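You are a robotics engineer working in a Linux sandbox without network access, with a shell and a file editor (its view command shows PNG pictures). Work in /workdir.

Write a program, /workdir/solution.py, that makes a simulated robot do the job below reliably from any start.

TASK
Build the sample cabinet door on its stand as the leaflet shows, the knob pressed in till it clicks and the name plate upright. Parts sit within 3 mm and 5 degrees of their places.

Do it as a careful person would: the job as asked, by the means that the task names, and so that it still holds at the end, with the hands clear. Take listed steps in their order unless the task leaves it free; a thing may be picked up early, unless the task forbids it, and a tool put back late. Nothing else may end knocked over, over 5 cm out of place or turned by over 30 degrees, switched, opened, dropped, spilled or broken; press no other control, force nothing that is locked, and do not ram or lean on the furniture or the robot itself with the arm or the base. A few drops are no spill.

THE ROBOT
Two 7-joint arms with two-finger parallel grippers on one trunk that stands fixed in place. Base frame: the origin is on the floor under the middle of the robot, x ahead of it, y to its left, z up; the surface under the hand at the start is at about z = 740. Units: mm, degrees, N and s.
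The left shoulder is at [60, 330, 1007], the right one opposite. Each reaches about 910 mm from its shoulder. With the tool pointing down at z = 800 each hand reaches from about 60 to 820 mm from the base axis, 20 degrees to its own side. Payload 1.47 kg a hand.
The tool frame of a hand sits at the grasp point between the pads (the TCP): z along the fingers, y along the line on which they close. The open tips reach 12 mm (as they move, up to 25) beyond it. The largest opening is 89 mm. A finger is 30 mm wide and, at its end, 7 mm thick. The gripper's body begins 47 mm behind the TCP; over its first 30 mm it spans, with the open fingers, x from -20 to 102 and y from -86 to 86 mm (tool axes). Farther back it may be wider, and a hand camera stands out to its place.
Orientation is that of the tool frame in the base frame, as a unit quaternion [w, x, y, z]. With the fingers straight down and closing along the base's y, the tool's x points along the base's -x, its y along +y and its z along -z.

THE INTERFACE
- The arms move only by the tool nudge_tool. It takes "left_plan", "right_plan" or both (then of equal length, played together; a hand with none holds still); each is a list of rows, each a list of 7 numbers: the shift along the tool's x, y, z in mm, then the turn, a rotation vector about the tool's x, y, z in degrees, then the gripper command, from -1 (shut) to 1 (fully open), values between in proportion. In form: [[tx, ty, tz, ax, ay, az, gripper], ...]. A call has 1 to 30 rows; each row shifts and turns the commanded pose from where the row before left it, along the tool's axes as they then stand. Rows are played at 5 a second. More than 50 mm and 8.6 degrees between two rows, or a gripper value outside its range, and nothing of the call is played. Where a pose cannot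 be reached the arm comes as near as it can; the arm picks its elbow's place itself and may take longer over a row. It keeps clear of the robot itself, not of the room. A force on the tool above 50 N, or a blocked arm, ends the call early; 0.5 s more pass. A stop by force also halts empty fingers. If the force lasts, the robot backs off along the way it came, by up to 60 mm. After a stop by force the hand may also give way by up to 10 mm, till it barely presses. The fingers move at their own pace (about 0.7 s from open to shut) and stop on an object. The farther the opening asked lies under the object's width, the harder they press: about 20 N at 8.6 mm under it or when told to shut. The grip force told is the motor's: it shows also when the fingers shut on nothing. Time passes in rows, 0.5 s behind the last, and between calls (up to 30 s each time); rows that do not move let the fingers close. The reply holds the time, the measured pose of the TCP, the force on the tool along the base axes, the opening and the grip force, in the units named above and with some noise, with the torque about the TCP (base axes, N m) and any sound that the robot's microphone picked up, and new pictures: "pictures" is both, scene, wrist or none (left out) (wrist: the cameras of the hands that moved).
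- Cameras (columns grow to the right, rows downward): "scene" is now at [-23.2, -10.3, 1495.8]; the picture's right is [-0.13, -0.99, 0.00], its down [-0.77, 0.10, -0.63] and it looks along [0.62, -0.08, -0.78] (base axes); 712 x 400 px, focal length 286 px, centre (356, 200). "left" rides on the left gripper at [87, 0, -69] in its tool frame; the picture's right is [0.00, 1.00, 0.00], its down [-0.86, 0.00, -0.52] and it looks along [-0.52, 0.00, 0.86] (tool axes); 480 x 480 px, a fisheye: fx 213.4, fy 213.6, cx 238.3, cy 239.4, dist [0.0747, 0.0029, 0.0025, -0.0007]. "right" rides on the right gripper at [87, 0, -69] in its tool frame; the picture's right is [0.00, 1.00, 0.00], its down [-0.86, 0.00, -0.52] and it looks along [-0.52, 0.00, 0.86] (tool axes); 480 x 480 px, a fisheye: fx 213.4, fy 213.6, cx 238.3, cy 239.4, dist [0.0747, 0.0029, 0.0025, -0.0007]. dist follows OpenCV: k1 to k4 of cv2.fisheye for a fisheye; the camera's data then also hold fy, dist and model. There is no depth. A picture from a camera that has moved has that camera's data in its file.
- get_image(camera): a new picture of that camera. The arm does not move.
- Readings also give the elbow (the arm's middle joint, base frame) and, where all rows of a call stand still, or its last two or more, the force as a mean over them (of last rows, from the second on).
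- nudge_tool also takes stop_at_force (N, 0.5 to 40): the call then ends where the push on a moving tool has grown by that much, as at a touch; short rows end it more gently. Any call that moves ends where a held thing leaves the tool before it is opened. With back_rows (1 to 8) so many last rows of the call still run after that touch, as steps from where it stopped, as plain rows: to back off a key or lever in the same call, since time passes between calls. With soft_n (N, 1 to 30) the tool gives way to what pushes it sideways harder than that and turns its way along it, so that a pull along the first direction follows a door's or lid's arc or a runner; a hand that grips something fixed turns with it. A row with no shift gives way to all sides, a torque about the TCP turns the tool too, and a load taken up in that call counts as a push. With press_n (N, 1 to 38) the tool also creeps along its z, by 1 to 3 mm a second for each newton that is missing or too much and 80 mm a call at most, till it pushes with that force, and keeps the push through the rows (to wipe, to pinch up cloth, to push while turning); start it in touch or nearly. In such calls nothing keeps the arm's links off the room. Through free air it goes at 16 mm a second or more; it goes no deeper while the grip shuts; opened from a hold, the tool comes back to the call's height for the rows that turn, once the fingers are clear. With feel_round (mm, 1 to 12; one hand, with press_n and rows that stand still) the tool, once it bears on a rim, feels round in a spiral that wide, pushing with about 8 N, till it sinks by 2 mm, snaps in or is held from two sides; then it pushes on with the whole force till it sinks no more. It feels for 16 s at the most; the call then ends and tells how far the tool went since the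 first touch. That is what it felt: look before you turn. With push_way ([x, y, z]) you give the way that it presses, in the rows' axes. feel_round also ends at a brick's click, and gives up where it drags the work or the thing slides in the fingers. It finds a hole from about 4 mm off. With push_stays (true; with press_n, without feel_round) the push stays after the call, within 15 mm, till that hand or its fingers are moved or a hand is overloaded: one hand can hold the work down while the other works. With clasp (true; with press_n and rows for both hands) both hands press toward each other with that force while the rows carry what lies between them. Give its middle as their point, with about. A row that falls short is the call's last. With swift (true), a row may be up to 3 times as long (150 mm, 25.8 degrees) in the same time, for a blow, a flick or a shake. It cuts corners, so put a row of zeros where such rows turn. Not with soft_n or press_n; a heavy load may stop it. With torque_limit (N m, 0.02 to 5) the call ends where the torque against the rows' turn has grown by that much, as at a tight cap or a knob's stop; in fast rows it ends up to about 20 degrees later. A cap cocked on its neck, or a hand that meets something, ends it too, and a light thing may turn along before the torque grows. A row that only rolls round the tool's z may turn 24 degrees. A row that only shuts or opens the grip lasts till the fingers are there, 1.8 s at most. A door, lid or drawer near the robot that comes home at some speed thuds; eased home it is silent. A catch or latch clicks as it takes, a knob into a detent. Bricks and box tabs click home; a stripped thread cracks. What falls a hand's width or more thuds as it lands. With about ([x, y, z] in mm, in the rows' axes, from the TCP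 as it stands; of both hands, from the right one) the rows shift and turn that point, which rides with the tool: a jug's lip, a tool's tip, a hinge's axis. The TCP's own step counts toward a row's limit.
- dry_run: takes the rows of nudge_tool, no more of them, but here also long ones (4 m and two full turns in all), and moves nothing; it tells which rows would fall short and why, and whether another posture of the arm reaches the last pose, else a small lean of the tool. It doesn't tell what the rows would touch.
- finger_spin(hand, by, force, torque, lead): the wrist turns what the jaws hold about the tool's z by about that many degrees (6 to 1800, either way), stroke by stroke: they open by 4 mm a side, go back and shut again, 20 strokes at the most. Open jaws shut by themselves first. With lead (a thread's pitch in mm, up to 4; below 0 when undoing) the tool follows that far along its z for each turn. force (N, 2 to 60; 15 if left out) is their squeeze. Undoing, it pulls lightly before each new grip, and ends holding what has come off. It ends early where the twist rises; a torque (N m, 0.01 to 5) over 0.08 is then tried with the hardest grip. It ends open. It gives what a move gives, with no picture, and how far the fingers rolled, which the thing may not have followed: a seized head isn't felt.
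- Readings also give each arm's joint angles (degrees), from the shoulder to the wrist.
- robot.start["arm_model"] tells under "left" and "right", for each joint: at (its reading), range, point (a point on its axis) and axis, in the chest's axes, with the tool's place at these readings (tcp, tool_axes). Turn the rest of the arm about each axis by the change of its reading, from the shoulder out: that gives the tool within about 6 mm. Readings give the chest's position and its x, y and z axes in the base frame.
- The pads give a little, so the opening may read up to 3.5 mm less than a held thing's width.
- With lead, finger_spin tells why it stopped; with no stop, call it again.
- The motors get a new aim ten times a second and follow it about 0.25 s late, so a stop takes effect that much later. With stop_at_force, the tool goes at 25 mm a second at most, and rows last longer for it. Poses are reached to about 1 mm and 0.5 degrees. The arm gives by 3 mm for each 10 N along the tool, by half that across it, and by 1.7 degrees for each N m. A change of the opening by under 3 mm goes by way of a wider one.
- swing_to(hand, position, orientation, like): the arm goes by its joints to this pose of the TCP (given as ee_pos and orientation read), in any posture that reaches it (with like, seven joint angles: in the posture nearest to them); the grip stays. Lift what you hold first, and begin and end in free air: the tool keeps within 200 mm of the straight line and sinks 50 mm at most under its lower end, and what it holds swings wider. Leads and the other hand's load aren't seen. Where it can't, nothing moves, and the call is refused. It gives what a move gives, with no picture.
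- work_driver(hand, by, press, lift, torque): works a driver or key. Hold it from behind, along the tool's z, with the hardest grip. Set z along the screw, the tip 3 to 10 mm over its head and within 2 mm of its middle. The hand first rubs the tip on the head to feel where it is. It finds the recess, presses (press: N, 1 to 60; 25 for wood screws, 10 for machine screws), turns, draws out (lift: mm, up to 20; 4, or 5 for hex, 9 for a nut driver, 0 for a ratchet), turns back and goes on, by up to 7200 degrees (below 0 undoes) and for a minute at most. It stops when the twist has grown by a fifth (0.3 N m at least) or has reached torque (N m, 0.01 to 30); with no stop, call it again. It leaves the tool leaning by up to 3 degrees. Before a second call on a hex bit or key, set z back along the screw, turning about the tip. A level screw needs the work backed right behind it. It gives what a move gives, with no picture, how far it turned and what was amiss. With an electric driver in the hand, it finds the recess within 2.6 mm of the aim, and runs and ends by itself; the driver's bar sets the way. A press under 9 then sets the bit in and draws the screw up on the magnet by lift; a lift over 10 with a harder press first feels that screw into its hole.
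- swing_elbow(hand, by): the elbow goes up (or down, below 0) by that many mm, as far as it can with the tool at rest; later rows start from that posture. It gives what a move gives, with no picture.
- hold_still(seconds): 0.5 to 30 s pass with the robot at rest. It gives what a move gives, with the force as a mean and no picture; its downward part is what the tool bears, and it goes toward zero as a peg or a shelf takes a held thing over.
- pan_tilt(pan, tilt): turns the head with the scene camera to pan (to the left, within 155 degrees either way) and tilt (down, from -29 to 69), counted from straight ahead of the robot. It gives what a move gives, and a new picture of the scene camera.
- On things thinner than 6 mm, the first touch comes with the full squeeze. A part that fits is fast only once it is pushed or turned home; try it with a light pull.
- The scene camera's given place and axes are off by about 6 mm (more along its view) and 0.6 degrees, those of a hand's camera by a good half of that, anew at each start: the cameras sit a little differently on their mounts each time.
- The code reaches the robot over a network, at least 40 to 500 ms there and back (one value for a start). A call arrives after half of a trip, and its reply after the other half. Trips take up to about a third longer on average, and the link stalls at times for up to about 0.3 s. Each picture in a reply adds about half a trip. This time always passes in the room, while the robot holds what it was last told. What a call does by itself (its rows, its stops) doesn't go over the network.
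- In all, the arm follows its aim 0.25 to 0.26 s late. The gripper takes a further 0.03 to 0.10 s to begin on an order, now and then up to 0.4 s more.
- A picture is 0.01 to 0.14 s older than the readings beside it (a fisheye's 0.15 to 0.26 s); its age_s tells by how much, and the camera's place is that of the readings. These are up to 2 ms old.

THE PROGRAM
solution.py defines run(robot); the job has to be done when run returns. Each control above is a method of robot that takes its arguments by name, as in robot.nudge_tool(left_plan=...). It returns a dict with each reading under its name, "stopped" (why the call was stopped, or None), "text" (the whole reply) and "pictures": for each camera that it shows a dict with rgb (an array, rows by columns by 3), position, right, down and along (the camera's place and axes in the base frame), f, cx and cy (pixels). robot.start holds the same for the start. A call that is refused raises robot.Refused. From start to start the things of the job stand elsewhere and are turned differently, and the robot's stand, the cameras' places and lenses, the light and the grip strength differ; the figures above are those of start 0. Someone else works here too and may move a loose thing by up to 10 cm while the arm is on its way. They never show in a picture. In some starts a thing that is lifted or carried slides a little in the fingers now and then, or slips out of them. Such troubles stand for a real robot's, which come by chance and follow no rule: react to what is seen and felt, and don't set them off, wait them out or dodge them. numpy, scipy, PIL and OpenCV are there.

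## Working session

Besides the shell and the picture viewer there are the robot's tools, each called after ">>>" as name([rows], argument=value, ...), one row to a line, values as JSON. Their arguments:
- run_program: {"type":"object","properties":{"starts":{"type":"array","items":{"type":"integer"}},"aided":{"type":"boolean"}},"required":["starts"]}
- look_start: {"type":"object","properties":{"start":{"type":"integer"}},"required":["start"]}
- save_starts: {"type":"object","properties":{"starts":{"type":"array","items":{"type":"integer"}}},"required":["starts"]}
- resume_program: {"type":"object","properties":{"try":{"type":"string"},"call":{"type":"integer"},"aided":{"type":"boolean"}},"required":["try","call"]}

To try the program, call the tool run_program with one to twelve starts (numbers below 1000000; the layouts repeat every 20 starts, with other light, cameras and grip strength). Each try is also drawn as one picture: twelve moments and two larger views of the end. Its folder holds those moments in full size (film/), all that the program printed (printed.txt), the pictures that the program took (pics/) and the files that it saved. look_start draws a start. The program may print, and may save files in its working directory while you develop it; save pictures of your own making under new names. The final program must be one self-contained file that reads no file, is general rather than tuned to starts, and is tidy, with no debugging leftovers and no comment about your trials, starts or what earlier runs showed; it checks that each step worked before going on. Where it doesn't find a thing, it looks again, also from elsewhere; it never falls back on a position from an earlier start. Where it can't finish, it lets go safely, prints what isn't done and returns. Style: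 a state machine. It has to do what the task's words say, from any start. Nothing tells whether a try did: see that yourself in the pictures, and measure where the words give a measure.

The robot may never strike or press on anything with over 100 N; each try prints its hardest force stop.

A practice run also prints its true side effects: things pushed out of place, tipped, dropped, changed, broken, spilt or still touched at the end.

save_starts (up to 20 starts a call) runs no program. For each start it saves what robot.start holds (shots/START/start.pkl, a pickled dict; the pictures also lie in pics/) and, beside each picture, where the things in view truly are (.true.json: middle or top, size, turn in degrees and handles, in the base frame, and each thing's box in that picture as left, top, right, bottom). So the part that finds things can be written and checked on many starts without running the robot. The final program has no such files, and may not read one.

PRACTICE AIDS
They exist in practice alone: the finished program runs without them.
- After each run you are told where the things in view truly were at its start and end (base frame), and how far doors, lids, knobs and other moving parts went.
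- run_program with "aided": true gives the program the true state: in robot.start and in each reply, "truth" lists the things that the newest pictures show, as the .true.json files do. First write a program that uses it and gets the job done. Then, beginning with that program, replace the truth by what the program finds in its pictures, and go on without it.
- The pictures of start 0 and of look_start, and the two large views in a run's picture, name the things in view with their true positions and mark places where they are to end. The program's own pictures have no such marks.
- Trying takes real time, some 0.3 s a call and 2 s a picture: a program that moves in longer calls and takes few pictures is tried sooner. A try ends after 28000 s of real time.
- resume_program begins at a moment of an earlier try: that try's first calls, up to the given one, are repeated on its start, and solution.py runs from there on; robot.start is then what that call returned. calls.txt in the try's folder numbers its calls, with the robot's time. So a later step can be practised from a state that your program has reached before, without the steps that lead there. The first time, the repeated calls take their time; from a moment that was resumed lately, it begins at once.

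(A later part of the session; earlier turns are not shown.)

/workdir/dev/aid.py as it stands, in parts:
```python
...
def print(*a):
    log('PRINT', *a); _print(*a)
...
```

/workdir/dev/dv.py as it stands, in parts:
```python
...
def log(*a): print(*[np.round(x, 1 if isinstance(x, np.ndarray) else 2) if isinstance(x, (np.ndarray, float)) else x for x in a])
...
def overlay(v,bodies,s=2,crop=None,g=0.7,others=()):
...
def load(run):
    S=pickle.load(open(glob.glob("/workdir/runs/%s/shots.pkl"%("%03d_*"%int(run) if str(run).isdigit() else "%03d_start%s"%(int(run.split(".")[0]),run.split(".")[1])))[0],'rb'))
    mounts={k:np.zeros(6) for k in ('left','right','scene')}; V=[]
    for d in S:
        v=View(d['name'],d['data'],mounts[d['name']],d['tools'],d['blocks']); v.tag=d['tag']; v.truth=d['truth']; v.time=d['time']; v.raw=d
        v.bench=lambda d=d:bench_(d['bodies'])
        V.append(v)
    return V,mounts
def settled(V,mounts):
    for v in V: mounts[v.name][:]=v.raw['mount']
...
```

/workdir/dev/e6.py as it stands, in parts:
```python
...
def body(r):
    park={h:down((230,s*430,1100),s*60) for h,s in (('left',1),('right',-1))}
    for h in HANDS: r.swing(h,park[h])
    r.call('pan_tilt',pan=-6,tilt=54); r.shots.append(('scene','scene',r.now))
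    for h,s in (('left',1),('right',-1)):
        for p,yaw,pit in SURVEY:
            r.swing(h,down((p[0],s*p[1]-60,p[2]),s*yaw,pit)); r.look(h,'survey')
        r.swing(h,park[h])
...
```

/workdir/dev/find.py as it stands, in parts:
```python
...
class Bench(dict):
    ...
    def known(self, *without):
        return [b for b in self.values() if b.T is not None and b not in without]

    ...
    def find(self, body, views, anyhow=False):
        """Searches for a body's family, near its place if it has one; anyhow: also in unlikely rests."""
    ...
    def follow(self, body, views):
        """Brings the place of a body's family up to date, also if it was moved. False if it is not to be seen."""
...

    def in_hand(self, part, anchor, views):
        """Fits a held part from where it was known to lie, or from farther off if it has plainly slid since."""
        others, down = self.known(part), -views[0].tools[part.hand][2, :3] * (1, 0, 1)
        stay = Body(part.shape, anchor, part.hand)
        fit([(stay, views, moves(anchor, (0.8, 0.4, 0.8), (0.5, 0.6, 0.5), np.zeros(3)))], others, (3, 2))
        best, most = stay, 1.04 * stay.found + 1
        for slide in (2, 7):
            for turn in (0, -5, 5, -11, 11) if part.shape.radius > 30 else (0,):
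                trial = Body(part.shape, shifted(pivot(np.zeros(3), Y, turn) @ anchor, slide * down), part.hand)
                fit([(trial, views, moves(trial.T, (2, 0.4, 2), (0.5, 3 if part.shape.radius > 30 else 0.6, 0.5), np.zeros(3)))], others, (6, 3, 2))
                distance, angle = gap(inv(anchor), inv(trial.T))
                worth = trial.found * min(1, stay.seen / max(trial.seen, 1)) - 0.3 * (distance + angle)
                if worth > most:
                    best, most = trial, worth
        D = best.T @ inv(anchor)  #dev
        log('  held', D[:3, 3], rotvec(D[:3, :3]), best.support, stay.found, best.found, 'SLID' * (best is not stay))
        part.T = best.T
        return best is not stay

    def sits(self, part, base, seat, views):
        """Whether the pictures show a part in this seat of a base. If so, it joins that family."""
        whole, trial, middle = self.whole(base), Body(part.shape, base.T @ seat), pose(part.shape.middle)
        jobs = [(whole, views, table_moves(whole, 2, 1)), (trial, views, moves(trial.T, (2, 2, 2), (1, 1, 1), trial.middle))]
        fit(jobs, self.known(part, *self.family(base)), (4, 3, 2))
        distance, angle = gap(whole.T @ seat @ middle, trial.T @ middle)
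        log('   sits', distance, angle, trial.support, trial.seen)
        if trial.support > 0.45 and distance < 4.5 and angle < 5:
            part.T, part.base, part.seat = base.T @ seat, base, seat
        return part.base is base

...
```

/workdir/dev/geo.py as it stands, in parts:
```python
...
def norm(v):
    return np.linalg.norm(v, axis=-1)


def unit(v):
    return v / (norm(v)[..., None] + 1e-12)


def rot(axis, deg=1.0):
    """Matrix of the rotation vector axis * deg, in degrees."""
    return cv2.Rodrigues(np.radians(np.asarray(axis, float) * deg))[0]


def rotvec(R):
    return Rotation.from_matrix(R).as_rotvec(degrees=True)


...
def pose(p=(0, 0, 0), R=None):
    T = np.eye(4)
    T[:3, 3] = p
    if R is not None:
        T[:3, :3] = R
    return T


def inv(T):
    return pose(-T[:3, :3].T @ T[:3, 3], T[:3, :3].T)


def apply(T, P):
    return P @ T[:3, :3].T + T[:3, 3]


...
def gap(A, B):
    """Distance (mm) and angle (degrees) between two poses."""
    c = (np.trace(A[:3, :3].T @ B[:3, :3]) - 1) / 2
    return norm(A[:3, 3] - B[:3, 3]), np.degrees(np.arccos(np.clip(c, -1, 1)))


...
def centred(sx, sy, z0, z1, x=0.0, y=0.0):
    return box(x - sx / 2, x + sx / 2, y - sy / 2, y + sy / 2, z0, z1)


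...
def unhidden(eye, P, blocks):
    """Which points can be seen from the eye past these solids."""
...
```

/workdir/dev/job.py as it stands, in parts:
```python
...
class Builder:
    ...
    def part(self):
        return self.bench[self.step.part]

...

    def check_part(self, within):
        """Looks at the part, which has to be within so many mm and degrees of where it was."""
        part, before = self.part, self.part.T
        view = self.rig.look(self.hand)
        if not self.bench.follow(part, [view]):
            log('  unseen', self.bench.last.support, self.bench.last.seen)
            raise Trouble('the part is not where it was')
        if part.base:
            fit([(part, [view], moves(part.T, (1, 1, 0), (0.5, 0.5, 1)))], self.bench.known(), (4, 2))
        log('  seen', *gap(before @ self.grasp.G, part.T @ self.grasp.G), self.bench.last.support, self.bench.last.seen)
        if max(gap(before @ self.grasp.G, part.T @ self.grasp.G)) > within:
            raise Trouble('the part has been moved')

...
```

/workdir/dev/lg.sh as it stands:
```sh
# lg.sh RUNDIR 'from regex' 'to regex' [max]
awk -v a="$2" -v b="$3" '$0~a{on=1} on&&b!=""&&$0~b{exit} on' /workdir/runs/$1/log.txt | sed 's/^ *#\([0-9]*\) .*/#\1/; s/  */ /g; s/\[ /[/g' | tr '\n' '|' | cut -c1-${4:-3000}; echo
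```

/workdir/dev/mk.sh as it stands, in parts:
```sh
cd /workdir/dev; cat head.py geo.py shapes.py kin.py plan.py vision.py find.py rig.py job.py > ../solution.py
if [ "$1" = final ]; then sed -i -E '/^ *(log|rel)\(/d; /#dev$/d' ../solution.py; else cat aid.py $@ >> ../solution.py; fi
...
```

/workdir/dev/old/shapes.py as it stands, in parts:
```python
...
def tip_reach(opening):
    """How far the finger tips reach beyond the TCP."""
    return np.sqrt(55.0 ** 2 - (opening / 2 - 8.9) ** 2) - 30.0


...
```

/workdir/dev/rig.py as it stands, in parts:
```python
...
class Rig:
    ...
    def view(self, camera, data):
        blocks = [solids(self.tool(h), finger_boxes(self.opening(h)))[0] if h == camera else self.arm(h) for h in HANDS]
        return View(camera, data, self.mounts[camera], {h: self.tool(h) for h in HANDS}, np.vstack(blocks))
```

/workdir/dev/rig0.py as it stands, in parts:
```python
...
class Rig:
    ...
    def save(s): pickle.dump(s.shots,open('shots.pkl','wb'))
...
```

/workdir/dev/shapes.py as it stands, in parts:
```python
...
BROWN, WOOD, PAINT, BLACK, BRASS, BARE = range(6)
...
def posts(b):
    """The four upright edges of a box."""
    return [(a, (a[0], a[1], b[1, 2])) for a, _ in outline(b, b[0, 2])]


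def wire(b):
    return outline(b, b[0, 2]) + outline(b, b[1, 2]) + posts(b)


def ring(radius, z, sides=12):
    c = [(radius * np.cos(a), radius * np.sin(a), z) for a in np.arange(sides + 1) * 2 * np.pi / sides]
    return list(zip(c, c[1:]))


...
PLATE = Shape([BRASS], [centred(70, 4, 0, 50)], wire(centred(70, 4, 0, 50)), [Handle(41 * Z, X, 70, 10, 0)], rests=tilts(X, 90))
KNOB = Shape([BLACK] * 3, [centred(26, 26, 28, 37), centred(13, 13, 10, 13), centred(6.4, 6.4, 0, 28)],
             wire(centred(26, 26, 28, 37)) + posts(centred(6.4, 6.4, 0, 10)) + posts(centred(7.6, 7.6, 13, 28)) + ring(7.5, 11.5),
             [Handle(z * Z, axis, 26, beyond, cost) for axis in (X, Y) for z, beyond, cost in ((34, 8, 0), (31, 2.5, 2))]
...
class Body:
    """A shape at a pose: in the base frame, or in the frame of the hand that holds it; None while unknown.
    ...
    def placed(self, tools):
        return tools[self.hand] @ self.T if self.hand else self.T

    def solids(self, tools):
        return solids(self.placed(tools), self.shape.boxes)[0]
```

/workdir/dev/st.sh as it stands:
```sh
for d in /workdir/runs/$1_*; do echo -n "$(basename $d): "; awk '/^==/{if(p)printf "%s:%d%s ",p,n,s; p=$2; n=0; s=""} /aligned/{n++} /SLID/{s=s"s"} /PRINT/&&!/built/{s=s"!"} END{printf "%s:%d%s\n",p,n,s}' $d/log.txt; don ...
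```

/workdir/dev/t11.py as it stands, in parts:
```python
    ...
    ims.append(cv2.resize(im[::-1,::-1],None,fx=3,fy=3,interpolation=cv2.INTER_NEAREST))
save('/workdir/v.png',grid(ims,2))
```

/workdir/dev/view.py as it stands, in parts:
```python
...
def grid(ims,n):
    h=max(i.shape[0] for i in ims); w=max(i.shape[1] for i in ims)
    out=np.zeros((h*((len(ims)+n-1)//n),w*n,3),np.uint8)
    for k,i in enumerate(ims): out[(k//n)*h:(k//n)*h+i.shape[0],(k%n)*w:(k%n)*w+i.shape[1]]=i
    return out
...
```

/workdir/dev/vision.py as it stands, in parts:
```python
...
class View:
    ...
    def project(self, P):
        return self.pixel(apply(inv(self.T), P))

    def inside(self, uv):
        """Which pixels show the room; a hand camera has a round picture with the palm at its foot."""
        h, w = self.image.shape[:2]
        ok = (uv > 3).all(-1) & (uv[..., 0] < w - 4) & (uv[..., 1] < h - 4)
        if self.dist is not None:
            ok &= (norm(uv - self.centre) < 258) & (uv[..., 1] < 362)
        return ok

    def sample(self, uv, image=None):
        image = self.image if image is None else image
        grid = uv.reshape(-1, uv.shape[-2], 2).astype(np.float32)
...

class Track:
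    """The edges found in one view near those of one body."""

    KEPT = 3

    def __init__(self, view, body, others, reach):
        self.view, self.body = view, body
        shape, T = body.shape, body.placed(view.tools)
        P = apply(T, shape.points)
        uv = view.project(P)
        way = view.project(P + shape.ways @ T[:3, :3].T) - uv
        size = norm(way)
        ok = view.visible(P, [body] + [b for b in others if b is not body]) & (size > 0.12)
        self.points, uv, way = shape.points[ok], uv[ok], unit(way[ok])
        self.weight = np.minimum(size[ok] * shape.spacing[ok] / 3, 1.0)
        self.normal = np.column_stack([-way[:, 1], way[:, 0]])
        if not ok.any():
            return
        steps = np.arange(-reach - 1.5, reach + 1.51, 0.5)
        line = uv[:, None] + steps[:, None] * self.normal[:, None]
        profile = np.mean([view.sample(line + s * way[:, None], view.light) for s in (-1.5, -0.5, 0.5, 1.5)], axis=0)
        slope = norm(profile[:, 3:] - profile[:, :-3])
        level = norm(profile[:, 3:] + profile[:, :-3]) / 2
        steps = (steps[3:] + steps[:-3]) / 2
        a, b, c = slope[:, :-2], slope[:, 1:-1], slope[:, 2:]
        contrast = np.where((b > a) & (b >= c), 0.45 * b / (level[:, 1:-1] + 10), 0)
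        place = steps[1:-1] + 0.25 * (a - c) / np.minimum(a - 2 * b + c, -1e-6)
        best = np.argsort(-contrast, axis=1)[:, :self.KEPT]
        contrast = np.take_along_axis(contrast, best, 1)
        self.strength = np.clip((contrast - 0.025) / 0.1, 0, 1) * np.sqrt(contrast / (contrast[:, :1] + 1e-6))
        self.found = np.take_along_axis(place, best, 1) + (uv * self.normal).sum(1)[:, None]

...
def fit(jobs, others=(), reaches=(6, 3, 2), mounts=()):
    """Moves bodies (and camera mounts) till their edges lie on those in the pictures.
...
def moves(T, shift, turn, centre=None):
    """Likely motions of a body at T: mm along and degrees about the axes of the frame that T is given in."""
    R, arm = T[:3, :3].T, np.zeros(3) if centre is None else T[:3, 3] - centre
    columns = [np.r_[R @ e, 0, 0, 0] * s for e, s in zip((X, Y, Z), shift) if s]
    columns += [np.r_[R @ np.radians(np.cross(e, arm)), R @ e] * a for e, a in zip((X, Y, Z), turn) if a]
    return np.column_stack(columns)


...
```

```bash
cd /workdir; sh dev/st.sh 023; sh dev/lg.sh 023_start32 'survey' '== plain' 2500;  sh dev/lg.sh 023_start32 '== crown' '' 3500 | cut -c500-; sh dev/lg.sh 023_start34 'survey' '== plain' 2500;  sh dev/lg.sh 023_start34 '== crown' '' 3500 | cut -c500-; sh dev/lg.sh 023_start20 '== lower' '== panel' 1500
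```

```text
023_start20: plain:1 drilled:1 lower:0! lower:1 panel:1s upper:1s crown:1 knob:3s name:1s
023_start26: plain:1 drilled:1 lower:1 panel:1 upper:1 crown:1s knob:4s name:2
023_start32: plain:1s drilled:1 lower:1 panel:1 upper:1 crown:1 knob:0!!! knob:0! knob:0! knob:0! knob:0! knob:0! knob:0!!
023_start34: plain:1 drilled:1 lower:1s panel:1 upper:1ss crown:9s knob:0! knob:0! knob:0! knob:0! knob:0! knob:20ss! knob:40!!s!
survey [0.1 -2.7 -1.9 -0.2 0. 0.1] [-0.6 2.1 -1.4 -0.2 0.3 0.1] [-1.2 -1.1 3.5 -0.3 0.3 -0.1]|foresee lower rail 7.43|foresee upper rail 1.25|foresee crown 2.27|#13|#14|foresee knob None|

 [-0.8, -1.8, 10.8]|#69| sits 2.26 0.22 0.93 121.61|== knob left 26 52.78 lean [0.3 68. ] 3.57 0 fence 2 t 619.2|#70| unseen 0.0 70.69|PRINT knob: the part is not where it was|#71|#72|#73|#74|#75|#76|#77|#78|survey [0.1 -2.7 -1.9 -0.2 0. 0.1] [-0.6 2.1 -1.4 -0.2 0.3 0.1] [-1.2 -1.1 3.5 -0.3 0.3 -0.1]|#79|#80|PRINT knob: the part is not where it seemed to be|#81|#82|#83|#84|#85|#86|#87|survey [0.1 -2.7 -1.9 -0.2 0. 0.1] [-0.6 2.1 -1.4 -0.2 0.3 0.1] [-1.2 -1.1 3.5 -0.3 0.3 -0.1]|#88|#89|PRINT knob: the part is not where it seemed to be|#90|#91|#92|#93|#94|#95|#96|survey [0.1 -2.7 -1.9 -0.2 0. 0.1] [-0.6 2.1 -1.4 -0.2 0.3 0.1] [-1.2 -1.1 3.5 -0.3 0.3 -0.1]|#97|#98|== knob left 26 52.68 lean [0.3 68. ] 3.57 0 fence 2 t 909.7|#99| seen 1.24 0.82 0.4 70.49|#100| unseen 0.25 103.77|PRINT knob: the part is not where it was|#101|#102|== knob left 26 52.65 lean [0.3 68. ] 3.57 0 fence 2 t 965.7|#103| seen 1.21 0.55 0.4 70.4|#104| unseen 0.23 107.53|PRINT knob: the part is not where it was|#105|#106|== knob left 26 52.67 lean [0.3 68. ] 3.57 0 fence 2 t 1017.6|#107| seen 0.97 0.52 0.4 69.97|#108| unseen 0.28 104.21|PRINT knob: the part is not where it was|#109|#110|== knob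 left 26 52.69 lean [0.3 68. ] 3.57 0 fence 2 t 1070.6|#111| seen 3.13 0.75 0.51 71.45|#112| unseen 0.19 104.92|PRINT knob: the part is not where it was|#113|#114|== knob left 26 52.65 lean [0.3 68. ] 3.57 0 fence 2 t 1129.1|#115| seen 1.34 0.35 0.4 70.62|#116| unseen 0.22 104.27|PRINT knob: the part is not where it was|#117|#118|== knob left 26 52.72 lean [0.3 68. ] 3.57 0 fence 2 t 1186.8|#119| seen 1.3 0.61 0.37 70.07|#120| unseen 0.27 104.84|PRINT knob: the part is not where it was|PRINT Not done: knob, name plate|

survey [-4.1 -0.4 -8.5 -0. -0. -0.3] [-0.5 1.6 1.1 -0. 0.4 -0. ] [1.2 -3.4 5. -0.2 0.3 -0.1]|foresee lower rail 9.53|foresee upper rail 4.31|foresee crown 5.98|#13|#14|foresee knob 9.88|

1 0.1 -0.1] [0. 0. -0.] 0.9 108.05 108.05 | aligned [0.1 -0.5 10.7] [-0.2, 0.0, -0.3]| entered [0.6 -0.5 7.2] [-0.6, 1.0, 0.7]| aligned [0.1 0.8 11.6] [0.0, 0.2, -0.3]| entered [-0.9 1. 7.3] [-0.2, 0.6, 0.1]| aligned [0.1 -0.7 11.4] [-0.2, 0.4, -1.1]| entered [-0. -1.2 7.3] [0.4, 0.1, -0.1]| aligned [-1.8 0.6 10.7] [-0.2, 0.2, -1.0]| entered [-1.8 0.5 6.9] [0.7, 0.3, 0.9]| aligned [1.2 1.7 11.5] [0.8, 0.2, -0.1]| entered [1. 1.7 7.9] [-0.7, -0.2, 1.7]| aligned [-1.5 -1.7 11.2] [-0.5, -0.2, -1.0]| entered [-0.7 -1.1 6.9] [0.2, -0.3, -0.3]|#71|#72| held [0. 0.1 -0.1] [0.1 -0. -0. ] 0.9 104.63 104.63 | aligned [-1. 0.9 10.8] [1.1, 0.1, -0.8]| entered [-0.8 0.3 5.2] [-0.7, -1.1, -1.0]| aligned [2. -1.1 11.2] [-0.2, -0.7, -0.2]| entered [1.1 -0.6 0.3] [1.0, 0.2, -0.6]| pressed [0.7 0.7 -1.6] [-0.4, -1.9, 12.0]|#73| sits 1.58 0.82 0.88 122.01|== knob left 26 9.88 lean [2. 15.] 0.0 10 fence 2 t 656.0|#74| seen 0.59 0.78 0.42 82.27|#75| unseen 0.33 106.73|PRINT knob: the part is not where it was|#76|#77|== knob left 26 9.87 lean [2. 15.] 0.0 10 fence 2 t 702.8|#78| seen 0.47 0.47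 0.46 82.17|#79| unseen 0.31 108.09|PRINT knob: the part is not where it was|#80|#81|== knob left 26 9.87 lean [2. 15.] 0.0 10 fence 2 t 746.1|#82| seen 0.25 0.28 0.44 82.66|#83| unseen 0.31 106.77|PRINT knob: the part is not where it was|#84|#85|== knob left 26 9.87 lean [2. 15.] 0.0 10 fence 2 t 788.0|#86| seen 0.42 0.27 0.48 82.36|#87| unseen 0.33 106.93|PRINT knob: the part is not where it was|#88|#89|== knob left 26 9.87 lean [2. 15.] 0.0 10 fence 2 t 825.9|#90| seen 0.59 0.34 0.4 82.67|#91| unseen 0.3 107.29|PRINT knob: the part is not where it was|#92|#93|== knob left 26 9.87 lean [2. 15.] 0.0 10 fence 2 t 863.4|#94| seen 0.54 0.37 0.43 82.63|#95| seen 0.17 1.12 0.34 106.69| grip 26.0 27.9|#96|#97| held [-0.5 -0.4 0.4] [0.3 -0.3 -0.3] 0.39 34.48 37.92 SLID|#98|#99| held [-4.2 -0. 6.2] [0. -0.4 -0.1] 0.31 13.61 25.76 SLID| door [0.1 -0.2] 0.12 0.64 69.0|#100|#101| held [0.3 0. 0.2] [0. 0. -0.] 0.82 14.04 14.04 | door [-0.1 -0.9] 0.07 0.66 130.67| aligned [-0.2 -13.2 -0.6] [0.5, 1.3, -0.3]| pushed [-1. -7.9 -1.5] [-2.4, -0.1, 0.4]|#102|#103| held [0. 0. -0.] [-0. 0. -0.] 0.2 0.87 0.87 | aligned [-0.3 -12.7 0.1] [0.1, 0.1, -0.2]| pushed [0.7 -8.1 0.8] [-1.3, -0.4, -0.5]| aligned [-0.9 -13. -0.7] [0.1, 0.0, -0.1]| pushed [-0.3 -8.2 -0. ] [-1.2, -1.2, -0.4]| aligned [-0.1 -14.1 1.1] [-0.3, -0.3, -0.6]| pushed [1. -7.8 0.7] [-2.4, -0.8, 0.2]| aligned [0.1 -13.3 -1.1] [-0.2, -1.1, -0.1]| pushed [-0.3 -8.1 -0.5] [-1.3, -0.5, -0.8]| aligned [0.1 -12.8 1.7] [0.7, -0.8, -0.2]| pushed [-1. -8.2 1.6] [-1.1, -0.3, -0.8]| aligned [1.8 -13. 0.1] [1.0, 0.2, -0.7]| pushed [0.9 -8.4 -0.3] [-1.9, 0.9, 0.0]|#104|#105| held [0. 0. -0.] [-0. 0. -0.] 0.12 0.5 0.5 | aligned [-0.6 -12.8 -1.1] [0.4, -0.1, -0.3]| pushed [-0.6 -8.1 -1.3] [-1.8, -0.8, -0.4]| aligned [-0.4 -12.8 2.2] [0.0, -0.4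, -0.2]| pushed [-0.1 -8.3 2. ] [-2.1, -0.2, 0.3]| aligned [2.2 -12.9 -1.8] [-1.4, 0.4, 0.4]| pushed [1.1 -8.1 -

== lower rail right 19 7.36 lean [15. 15.] 91.57 190 fence 2 t 297.9|#31| seen 0.84 0.1 0.91 145.78|#32| seen 0.23 0.09 0.8 139.63| grip 18.9 26.8|PRINT lower rail: the right hand lost its load|#33|#34|#35|#36|#37|#38|survey [-2.1 4.1 -0.8 -0.1 -0. 0. ] [-1.1 3. -2.3 -0. 0.4 0.1] [-5.7 -4.2 6.1 0.4 -0.5 -0.2]|#39|#40|== lower rail right 19 7.36 lean [15. 15.] 91.57 190 fence 2 t 398.6|#41| seen 0.28 0.12 0.9 145.86|#42| seen 0.26 0.04 0.81 139.57| grip 19.4 26.7|#43|#44| held [0.2 0.9 -0.3] [-0.1 -0.2 -0.3] 0.8 117.61 117.61 |#45|#46| held [0.3 0.7 -0.3] [-0.1 -0.2 -0. ] 0.71 120.15 120.15 | door [-0.1 -0.1] -0.01 0.81 173.5|#47|#48| held [-0. 0.6 0.1] [0. -0.1 -0.2] 0.71 120.71 120.71 | door [0.1 -0.1] -0.12 0.79 176.82| aligned [-0.4 -0.2 192.9] [-0.8, 0.3, -0.8]| entered [-0.4 -0.1 179.8] [0.0, -0.2, -0.7]| on [-0.2 -0.3 99.9] [-0.2, 0.2, 0.2]| on [0.2 0.4 91.5] [-0.3, 0.5, -0.2]|#49| sits 0.71 0.29 0.87 119.28|
```

```bash
cd /workdir/dev; cat > kv.py <<'E'
# kv.py RUN k k k : raw crop and overlay round the knob (or $P)
from dv import *
run=sys.argv[1]; V,m=load(run); settled(V,m); ims=[]; name=os.environ.get('P','knob'); W=int(os.environ.get('W',110)); s=int(os.environ.get('S',2))
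rows=[[],[]]
for k in map(int,sys.argv[2:]):
    v=V[k]; B=V[min(k+1,len(V)-1)].bench(); b=B[name]
    if b.T is None or b.hand!=v.bench()[name].hand: B=v.bench(); b=B[name]
    c=v.project(apply(b.placed(v.tools),b.shape.middle))
    x0,y0=[int(np.clip(c[i]-W/2,0,v.image.shape[1-i]-W))*s for i in (0,1)]
    for r,bs in zip(rows,([],[b])):
        im=overlay(v,bs,s,None,0.55,B.known())[y0:y0+W*s,x0:x0+W*s].copy(); cv2.putText(im,str(k),(4,14),0,0.45,(255,255,0)); r.append(im)
save('/workdir/v.png',grid(rows[0]+rows[1],len(rows[0])))
E
python3 kv.py 23.32 13 14 71 99 100; cp ../v.png ../v2.png; python3 kv.py 23.34 74 75 96 98 100; python3 -c "
import cv2,numpy as np
cv2.imwrite('/workdir/v.png',np.vstack([cv2.imread('/workdir/v2.png'),cv2.imread('/workdir/v.png')]))"
```

```text
(no output)
```

View /workdir/v.png

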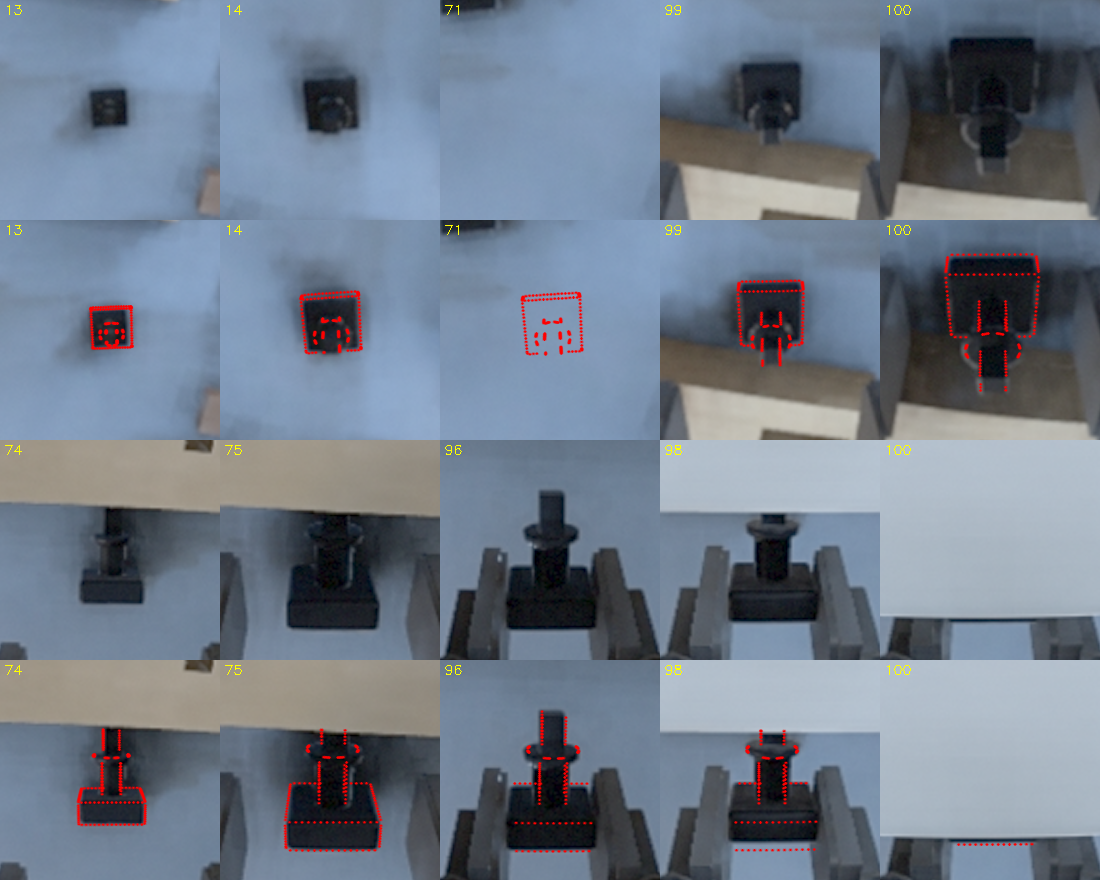

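```bash
cd /workdir/dev; cat slip.py; python3 slip.py 23.34 | tail -42 | cut -c1-170 | awk 'NR<=12 || NR%4==0'; sh lg.sh 023_start34 '== crown' '' 30000 | tr '|' '\n' | grep -E "held|PRINT|==|door|grip" | tail -32 | tr '\n' '|'
```

```text
from dv import *
TN={'plain stile':'plain stile','drilled stile':'drilled stile','lower rail':'door rail','upper rail':'door rail','panel':'door panel','crown':'crown moulding','knob':'square knob','name plate':'name plate'}
for run in sys.argv[1:]:
  V,m=load(run); last=None; n=0
  for k,v in enumerate(V):
    B=v.bench(); h=[(x,b) for x,b in B.items() if b.hand]
    if not h: continue
    x,b=h[0]; T=v.tools[b.hand]; mid=apply(T@b.T,b.shape.middle)
    c=sorted([t for t in v.truth if t['name']==TN[x]],key=lambda t:norm(mid-t['centre']))
    if not c: continue
    n=n+1 if x==last else 0
    if n==0: print('\n',run,x,end=': ')
    if n<8: print('#%d'%k,apply(inv(T),vec(*c[0]['centre'])).round(1)[[0,2]],'t%.0f'%c[0]['tilt'],'est',apply(b.T,b.shape.middle).round(1)[[0,2]],end='; ')
    last=x

 23.34 plain stile: #17 [-21.5  91.6] t90 est [-20.8  91.1]; #18 [-21.5  91.6] t90 est [-20.8  91.1]; #19 [-20.5  91.7] t90 est [-21.3  91.5]; #20 [-20.5  91.7] t90 est [
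 23.34 drilled stile: #26 [-40.1  82.6] t90 est [-40.   83.4]; #27 [-40.   82.6] t90 est [-40.   83.4]; #28 [-39.1  82.6] t90 est [-40.3  83. ]; #29 [-39.1  82.5] t90 est
 23.34 lower rail: #35 [-3.6 35.3] t1 est [-0.1 22.3]; #36 [-3.6 35.3] t1 est [-0.1 22.3]; #37 [-3.8 35.4] t1 est [-3.4 35.1]; #38 [-3.9 35.5] t1 est [-3.4 35.1]; #39 [-3
 23.34 panel: #44 [-13.4  60.6] t0 est [-13.8  60.9]; #45 [-13.5  60.7] t0 est [-13.8  60.9]; #46 [-13.8  61.7] t0 est [-12.9  60.7]; #47 [-13.8  61.6] t0 est [-12.9  60.
 23.34 upper rail: #53 [-3.6 39.2] t179 est [ 0.3 21.3]; #54 [-3.6 39.2] t179 est [ 0.3 21.3]; #55 [-3.4 39.8] t179 est [-3.  34.3]; #56 [-3.3 39.8] t179 est [-3.  34.3];
 23.34 crown: #62 [-0.7 17.4] t0 est [-0.9 18. ]; #63 [-0.7 17.5] t0 est [-0.9 18. ]; #64 [-0.1 22.2] t0 est [-0.1 18.7]; #65 [-0.1 22.2] t0 est [-0.1 18.7]; #66 [ 0.2 22
 23.34 knob: #96 [14.4 20.8] t73 est [14.8 21. ]; #97 [14.4 20.9] t73 est [14.8 21. ]; #98 [14.1 23.5] t86 est [14.3 21.4]; #99 [14.2 23.4] t86 est [14.3 21.4]; #100 [14.
 door [0.1 -0.2] 0.12 0.64 69.0| held [0.3 0. 0.2] [0. 0. -0.] 0.82 14.04 14.04 | door [-0.1 -0.9] 0.07 0.66 130.67| held [0. 0. -0.] [-0. 0. -0.] 0.2 0.87 0.87 | held [0. 0. -0.] [-0. 0. -0.] 0.12 0.5 0.5 | held [0. 0. -0.] [-0. 0. -0.] 0.21 0.88 0.88 | held [0.1 0. -0. ] [-0. 0. -0.] 0.23 1.03 1.03 |PRINT knob: the part does not go in| held [-0.3 -0. 0.2] [0. -0.4 -0.1] 0.35 33.5 33.5 |== knob left 26 9.02 lean [2. 15.] 0.0 10 fence 2 t 1084.2| grip 25.9 28.3| held [-0.7 0.3 -0.6] [-0.1 -0.4 0.1] 0.36 33.83 33.83 | held [0.2 0.1 0.3] [-0.2 -0.2 0.1] 0.28 22.25 22.25 | door [-0.4 -0.3] -0.02 0.59 68.0| held [-0.1 -0. 0. ] [0. -0. 0.] 0.04 0.76 0.76 | door [-0. 1.8] -0.74 0.51 72.0| held [-0.1 -0. 0. ] [0. -0. 0.] 0.19 0.79 0.79 | held [-0.1 -0. 0. ] [0. -0. 0.] 0.21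 0.82 0.82 | held [-0.1 -0. 0. ] [0. -0. 0.] 0.19 0.8 0.8 | held [-0.1 -0. 0. ] [0. -0. 0.] 0.19 0.79 0.79 |PRINT knob: the part does not go in| held [0.2 0. 0.4] [-0.2 -0.3 0.1] 0.28 22.64 22.64 | door [0.1 -0.7] 0.67 0.64 69.0| held [1.2 0. 1.4] [-0. 0. 0.] 0.79 13.49 13.49 | door [0.1 0.3] 0.03 0.72 72.0| held [-0. -0. 0.] [-0. -0. -0.] 0.23 1.03 1.03 | held [-0.1 -0. 0. ] [0. -0. 0.] 0.2 0.78 0.78 | held [-0.1 -0. 0. ] [0. -0. 0.] 0.18 0.72 0.72 | held [-0.1 -0. 0. ] [0. -0. 0.] 0.19 0.75 0.75 |PRINT knob: the part does not go in| held [0.8 -0.6 1.1] [0.4 0.5 -0.4] 0.42 27.7 40.04 SLID|PRINT Not done: knob, name plate|
```

```bash
cd /workdir/dev; python3 - <<'E'
def sub(f,a,b,n=1):
    s=open(f).read(); assert s.count(a)>=1,(f,a); open(f,'w').write(s.replace(a,b) if n==0 else s.replace(a,b,n))
sub('shapes.py',"wire(centred(26, 26, 28, 37)) + posts(centred(6.4, 6.4, 0, 10)) + posts(centred(7.6, 7.6, 13, 28)) + ring(7.5, 11.5),",
 "wire(centred(24.8, 24.8, 28.4, 36.6)) + wire(centred(6.4, 6.4, 0, 10)) + posts(centred(7.6, 7.6, 13, 28)) + ring(7.2, 11.5),")
sub('shapes.py',"[centred(26, 26, 28, 37), centred(13, 13, 10, 13), centred(6.4, 6.4, 0, 28)]","[centred(25, 25, 28.3, 36.7), centred(12, 12, 10, 13), centred(6.4, 6.4, 0, 28)]")
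sub('vision.py',"        self.points, uv, way = shape.points[ok]","        if BLACK in shape.tones:\n            ok &= view.on_outline(P, shape.ways @ T[:3, :3].T, body) | ~shape.dark\n        self.points, uv, way = shape.points[ok]")
sub('vision.py',"class Track:",'''    def on_outline(self, P, ways, body):
        """Which points of a body's edges have the background on one side of them."""
        eye, blocks = self.T[:3, 3], body.solids(self.tools)
        aside = 1.3 * unit(np.cross(P - eye, ways))
        return unhidden(eye, 2 * (P + aside) - eye, blocks) | unhidden(eye, 2 * (P - aside) - eye, blocks)


class Track:''')
s=open('vision.py').read().replace("        return ok\n\n\n    def on_outline","        return ok\n\n    def on_outline").replace("        if BLACK in shape.tones:\n            ok &= view.on_outline(P, shape.ways @ T[:3, :3].T, body) | ~shape.dark\n","        if shape.tones[0] == BLACK:\n            ok &= view.on_outline(P, shape.ways @ T[:3, :3].T, body)\n"); open('vision.py','w').write(s)
s=open('find.py').read()
a=s.index("    def in_hand"); b=s.index("    def sits")
s=s[:a]+'''    def in_hand(self, part, anchor, views, width):
        """Fits a held part from where it was known to lie. True if it has plainly slid or swivelled since."""
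        others, down = self.known(part), -views[0].tools[part.hand][2, :3]
        pads = pose((0, 0, tip_reach(width) - 10), rot(Y, np.degrees(np.arctan2(down[0], down[2]))))
        stay = Body(part.shape, anchor, part.hand)
        fit([(stay, views, moves(inv(pads) @ anchor, (0.8, 0.4, 0.8), (0.5, 0.6, 0.5), np.zeros(3)))], others, (3, 2))
        best, most = stay, 1.04 * stay.found + 1
        for slide in (2, 7, 13, 19):
            for turn in (0, -5, 5, -11, 11):
                start = pose(slide * Z, rot(Y, turn)) @ inv(pads) @ anchor
                trial = Body(part.shape, pads @ start, part.hand)
                fit([(trial, views, moves(start, (1.2, 0.4, 2.5), (0.5, 3, 0.5), np.zeros(3)))], others, (6, 3, 2))
                distance, angle = gap(inv(anchor) @ pads, inv(trial.T) @ pads)
                worth = trial.found * min(1, stay.seen / max(trial.seen, 1)) - 0.3 * (distance + angle)
                if worth > most:
                    best, most = trial, worth
        D = inv(pads) @ best.T @ inv(anchor) @ pads  #dev
        log('  held', D[:3, 3], rotvec(D[:3, :3]), best.support, stay.found, best.found, 'SLID' * (best is not stay))
        part.T = best.T
        return best is not stay

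'''+s[b:]
open('find.py','w').write(s)
E
cat > t13.py <<'E'
# replay of in_hand with the current code: estimate against truth
from dv import *
TN={'plain stile':'plain stile','drilled stile':'drilled stile','lower rail':'door rail','upper rail':'door rail','panel':'door panel','crown':'crown moulding','knob':'square knob','name plate':'name plate'}
only=os.environ.get('P',''); 
import dv
for run in sys.argv[1:]:
  V,m=load(run); settled(V,m); last=None; dv.log=lambda *a:None
  for k,v in enumerate(V[:-1]):
    if not (v.tag.endswith('sight') and v.name!='scene' and V[k+1].name=='scene'): continue
    B=v.bench(); x,b=[(x,b) for x,b in B.items() if b.hand][0]
    if only not in x: continue
    if 'lift' in v.tag: anchor=b.T; n=0; print('\n',run,x[:7],end=': ')
    n+=1
    if n>4: continue
    vs=[v,V[k+1]]+[w for w in V[k+2:k+3] if 'watch' in w.tag]
    T=v.tools[b.hand]; slid=B.in_hand(b,anchor,vs,v.raw['opening'][b.hand])
    if slid: anchor=b.T
    mid=apply(T@b.T,b.shape.middle); c=sorted([t for t in v.truth+V[k+1].truth if t['name']==TN[x]],key=lambda t:norm(mid-t['centre']))
    if c: print('#%d%s'%(k,'s'*slid),(T[:3,:3].T@(mid-c[0]['centre'])).round(1)[[0,2]],('t%d/%.0f'%(c[0]['tilt'],np.degrees(np.arccos(.99999*(T@b.T)[2,2]))) if 'stile' not in x else ''),end='; ')
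E
cat > t14.py <<'E'
from dv import *
import dv
for run in sys.argv[1:]:
  V,m=load(run); settled(V,m); print(run,end=' ')
  for k,v in enumerate(V[:-1]):
    B=v.bench(); b=B['knob']; t=[t for t in v.truth if t['name']=='square knob']
    if 'check_part' in v.tag and b.T is not None and not b.hand and norm(b.middle-v.tools[v.name][:3,3])<90 and t:
        B.follow(b,[v]); print('#%d %.2f e%.1f'%(k,B.last.support,norm(b.middle-t[0]['centre'])),end='; ')
    if 'examine' in v.tag and 'examine' in V[k+1].tag and t and b.T is not None and norm(b.middle-t[0]['centre'])<100:
        ok=B.find(b,[v,V[k+1]],True); print('X#%d %s e%.1f t%d/%.0f'%(k,ok,norm(b.middle-t[0]['centre']),t[0]['tilt'],np.degrees(np.arccos(.99999*b.T[2,2]))),end='; ')
  print()
E
(python3 t14.py 23.32 23.34 23.20 23.26 20.5 20.23 19 > /tmp/a.txt 2>&1 &  P=knob python3 t13.py 23.34 23.20 23.26 20.5 20.23 19 > /tmp/b.txt 2>&1; wait); cat /tmp/a.txt /tmp/b.txt
```

```text
23.32 X#13 True e0.7 t180/180; #70 0.68 e0.9; X#79 True e0.5 t180/180; X#88 True e0.6 t180/180; X#97 True e0.5 t180/180; #99 0.68 e1.1; #100 0.41 e1.3; #103 0.76 e1.1; #104 0.39 e1.5; #107 0.73 e1.0; #108 0.51 e1.3; #111 0.79 e1.1; #112 0.31 e2.9; #115 0.73 e0.8; #116 0.36 e1.4; #119 0.70 e1.2; 
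23.34 X#13 True e1.0 t73/73; #74 0.47 e1.3; #75 0.39 e1.1; #78 0.52 e1.3; #79 0.36 e1.8; #82 0.50 e1.0; #83 0.37 e1.3; #86 0.51 e1.3; #87 0.39 e1.0; #90 0.47 e1.1; #91 0.35 e1.4; #94 0.49 e1.1; #95 0.42 e1.0; X#112 True e1.0 t73/73; #114 0.60 e1.2; #115 0.46 e1.0; 
23.20 X#39 True e0.5 t0/0; #78 0.85 e1.0; #79 0.64 e0.9; 
23.26 #71 0.39 e1.3; 
20.5 X#70 True e1.6 t0/0; #72 0.80 e1.0; #73 0.77 e1.1; 
20.23 X#82 True e0.7 t0/0; #85 0.66 e0.7; 
19 X#58 True e0.5 t0/0; #61 0.77 e1.2; 

 23.34 knob: #96s [ 0.6 -0.7] t73/75; #98s [-0.5  0.2] t86/91; #100 [-0.9  0.3] t87/92; #102 [-1.1  0.5] t86/91; 
 23.34 knob: #116s [ 0.1 -1.2] t73/76; #118s [-2.9  3.3] t75/80; #120 [-2.6  3.4] t75/80; #122 [-2.7  3.2] t74/80; 
 23.20 knob: #80s [ 3.  -2.1] t0/1; #82 [ 2.5 -3.8] t88/89; #84 [ 2.5 -4.2] t88/89; #86 [ 2.  -3.9] t88/89; 
 23.26 knob: #72s [-1.9  1.4] t0/4; #74 [-1.2  1.9] t90/86; #76 [-1.4  2. ] t89/85; #78 [-1.1  2. ] t90/86; 
 20.5 knob: #74s [ 4.6 -1.9] t0/7; #76s [ 2.6 -1.6] t90/90; #78s [1.8 2.9] t90/90; 
 20.23 knob: #86s [ 1.3 -4.2] t0/7; #88 [ 1.4 -4.1] t89/97; #90 [ 1.7 -4.3] t89/97; #92 [ 0.3 -4.2] t89/97; 
```

```bash
cd /workdir/dev; S=4 W=90 python3 kv.py 23.34 75 96 116; cp ../v.png ../v2.png; S=4 W=90 python3 kv.py 23.20 79 80 82; python3 -c "
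import cv2,numpy as np
cv2.imwrite('/workdir/v.png',np.vstack([cv2.imread('/workdir/v2.png'),cv2.imread('/workdir/v.png')[360:]]))"
```

```text
(no output)
```

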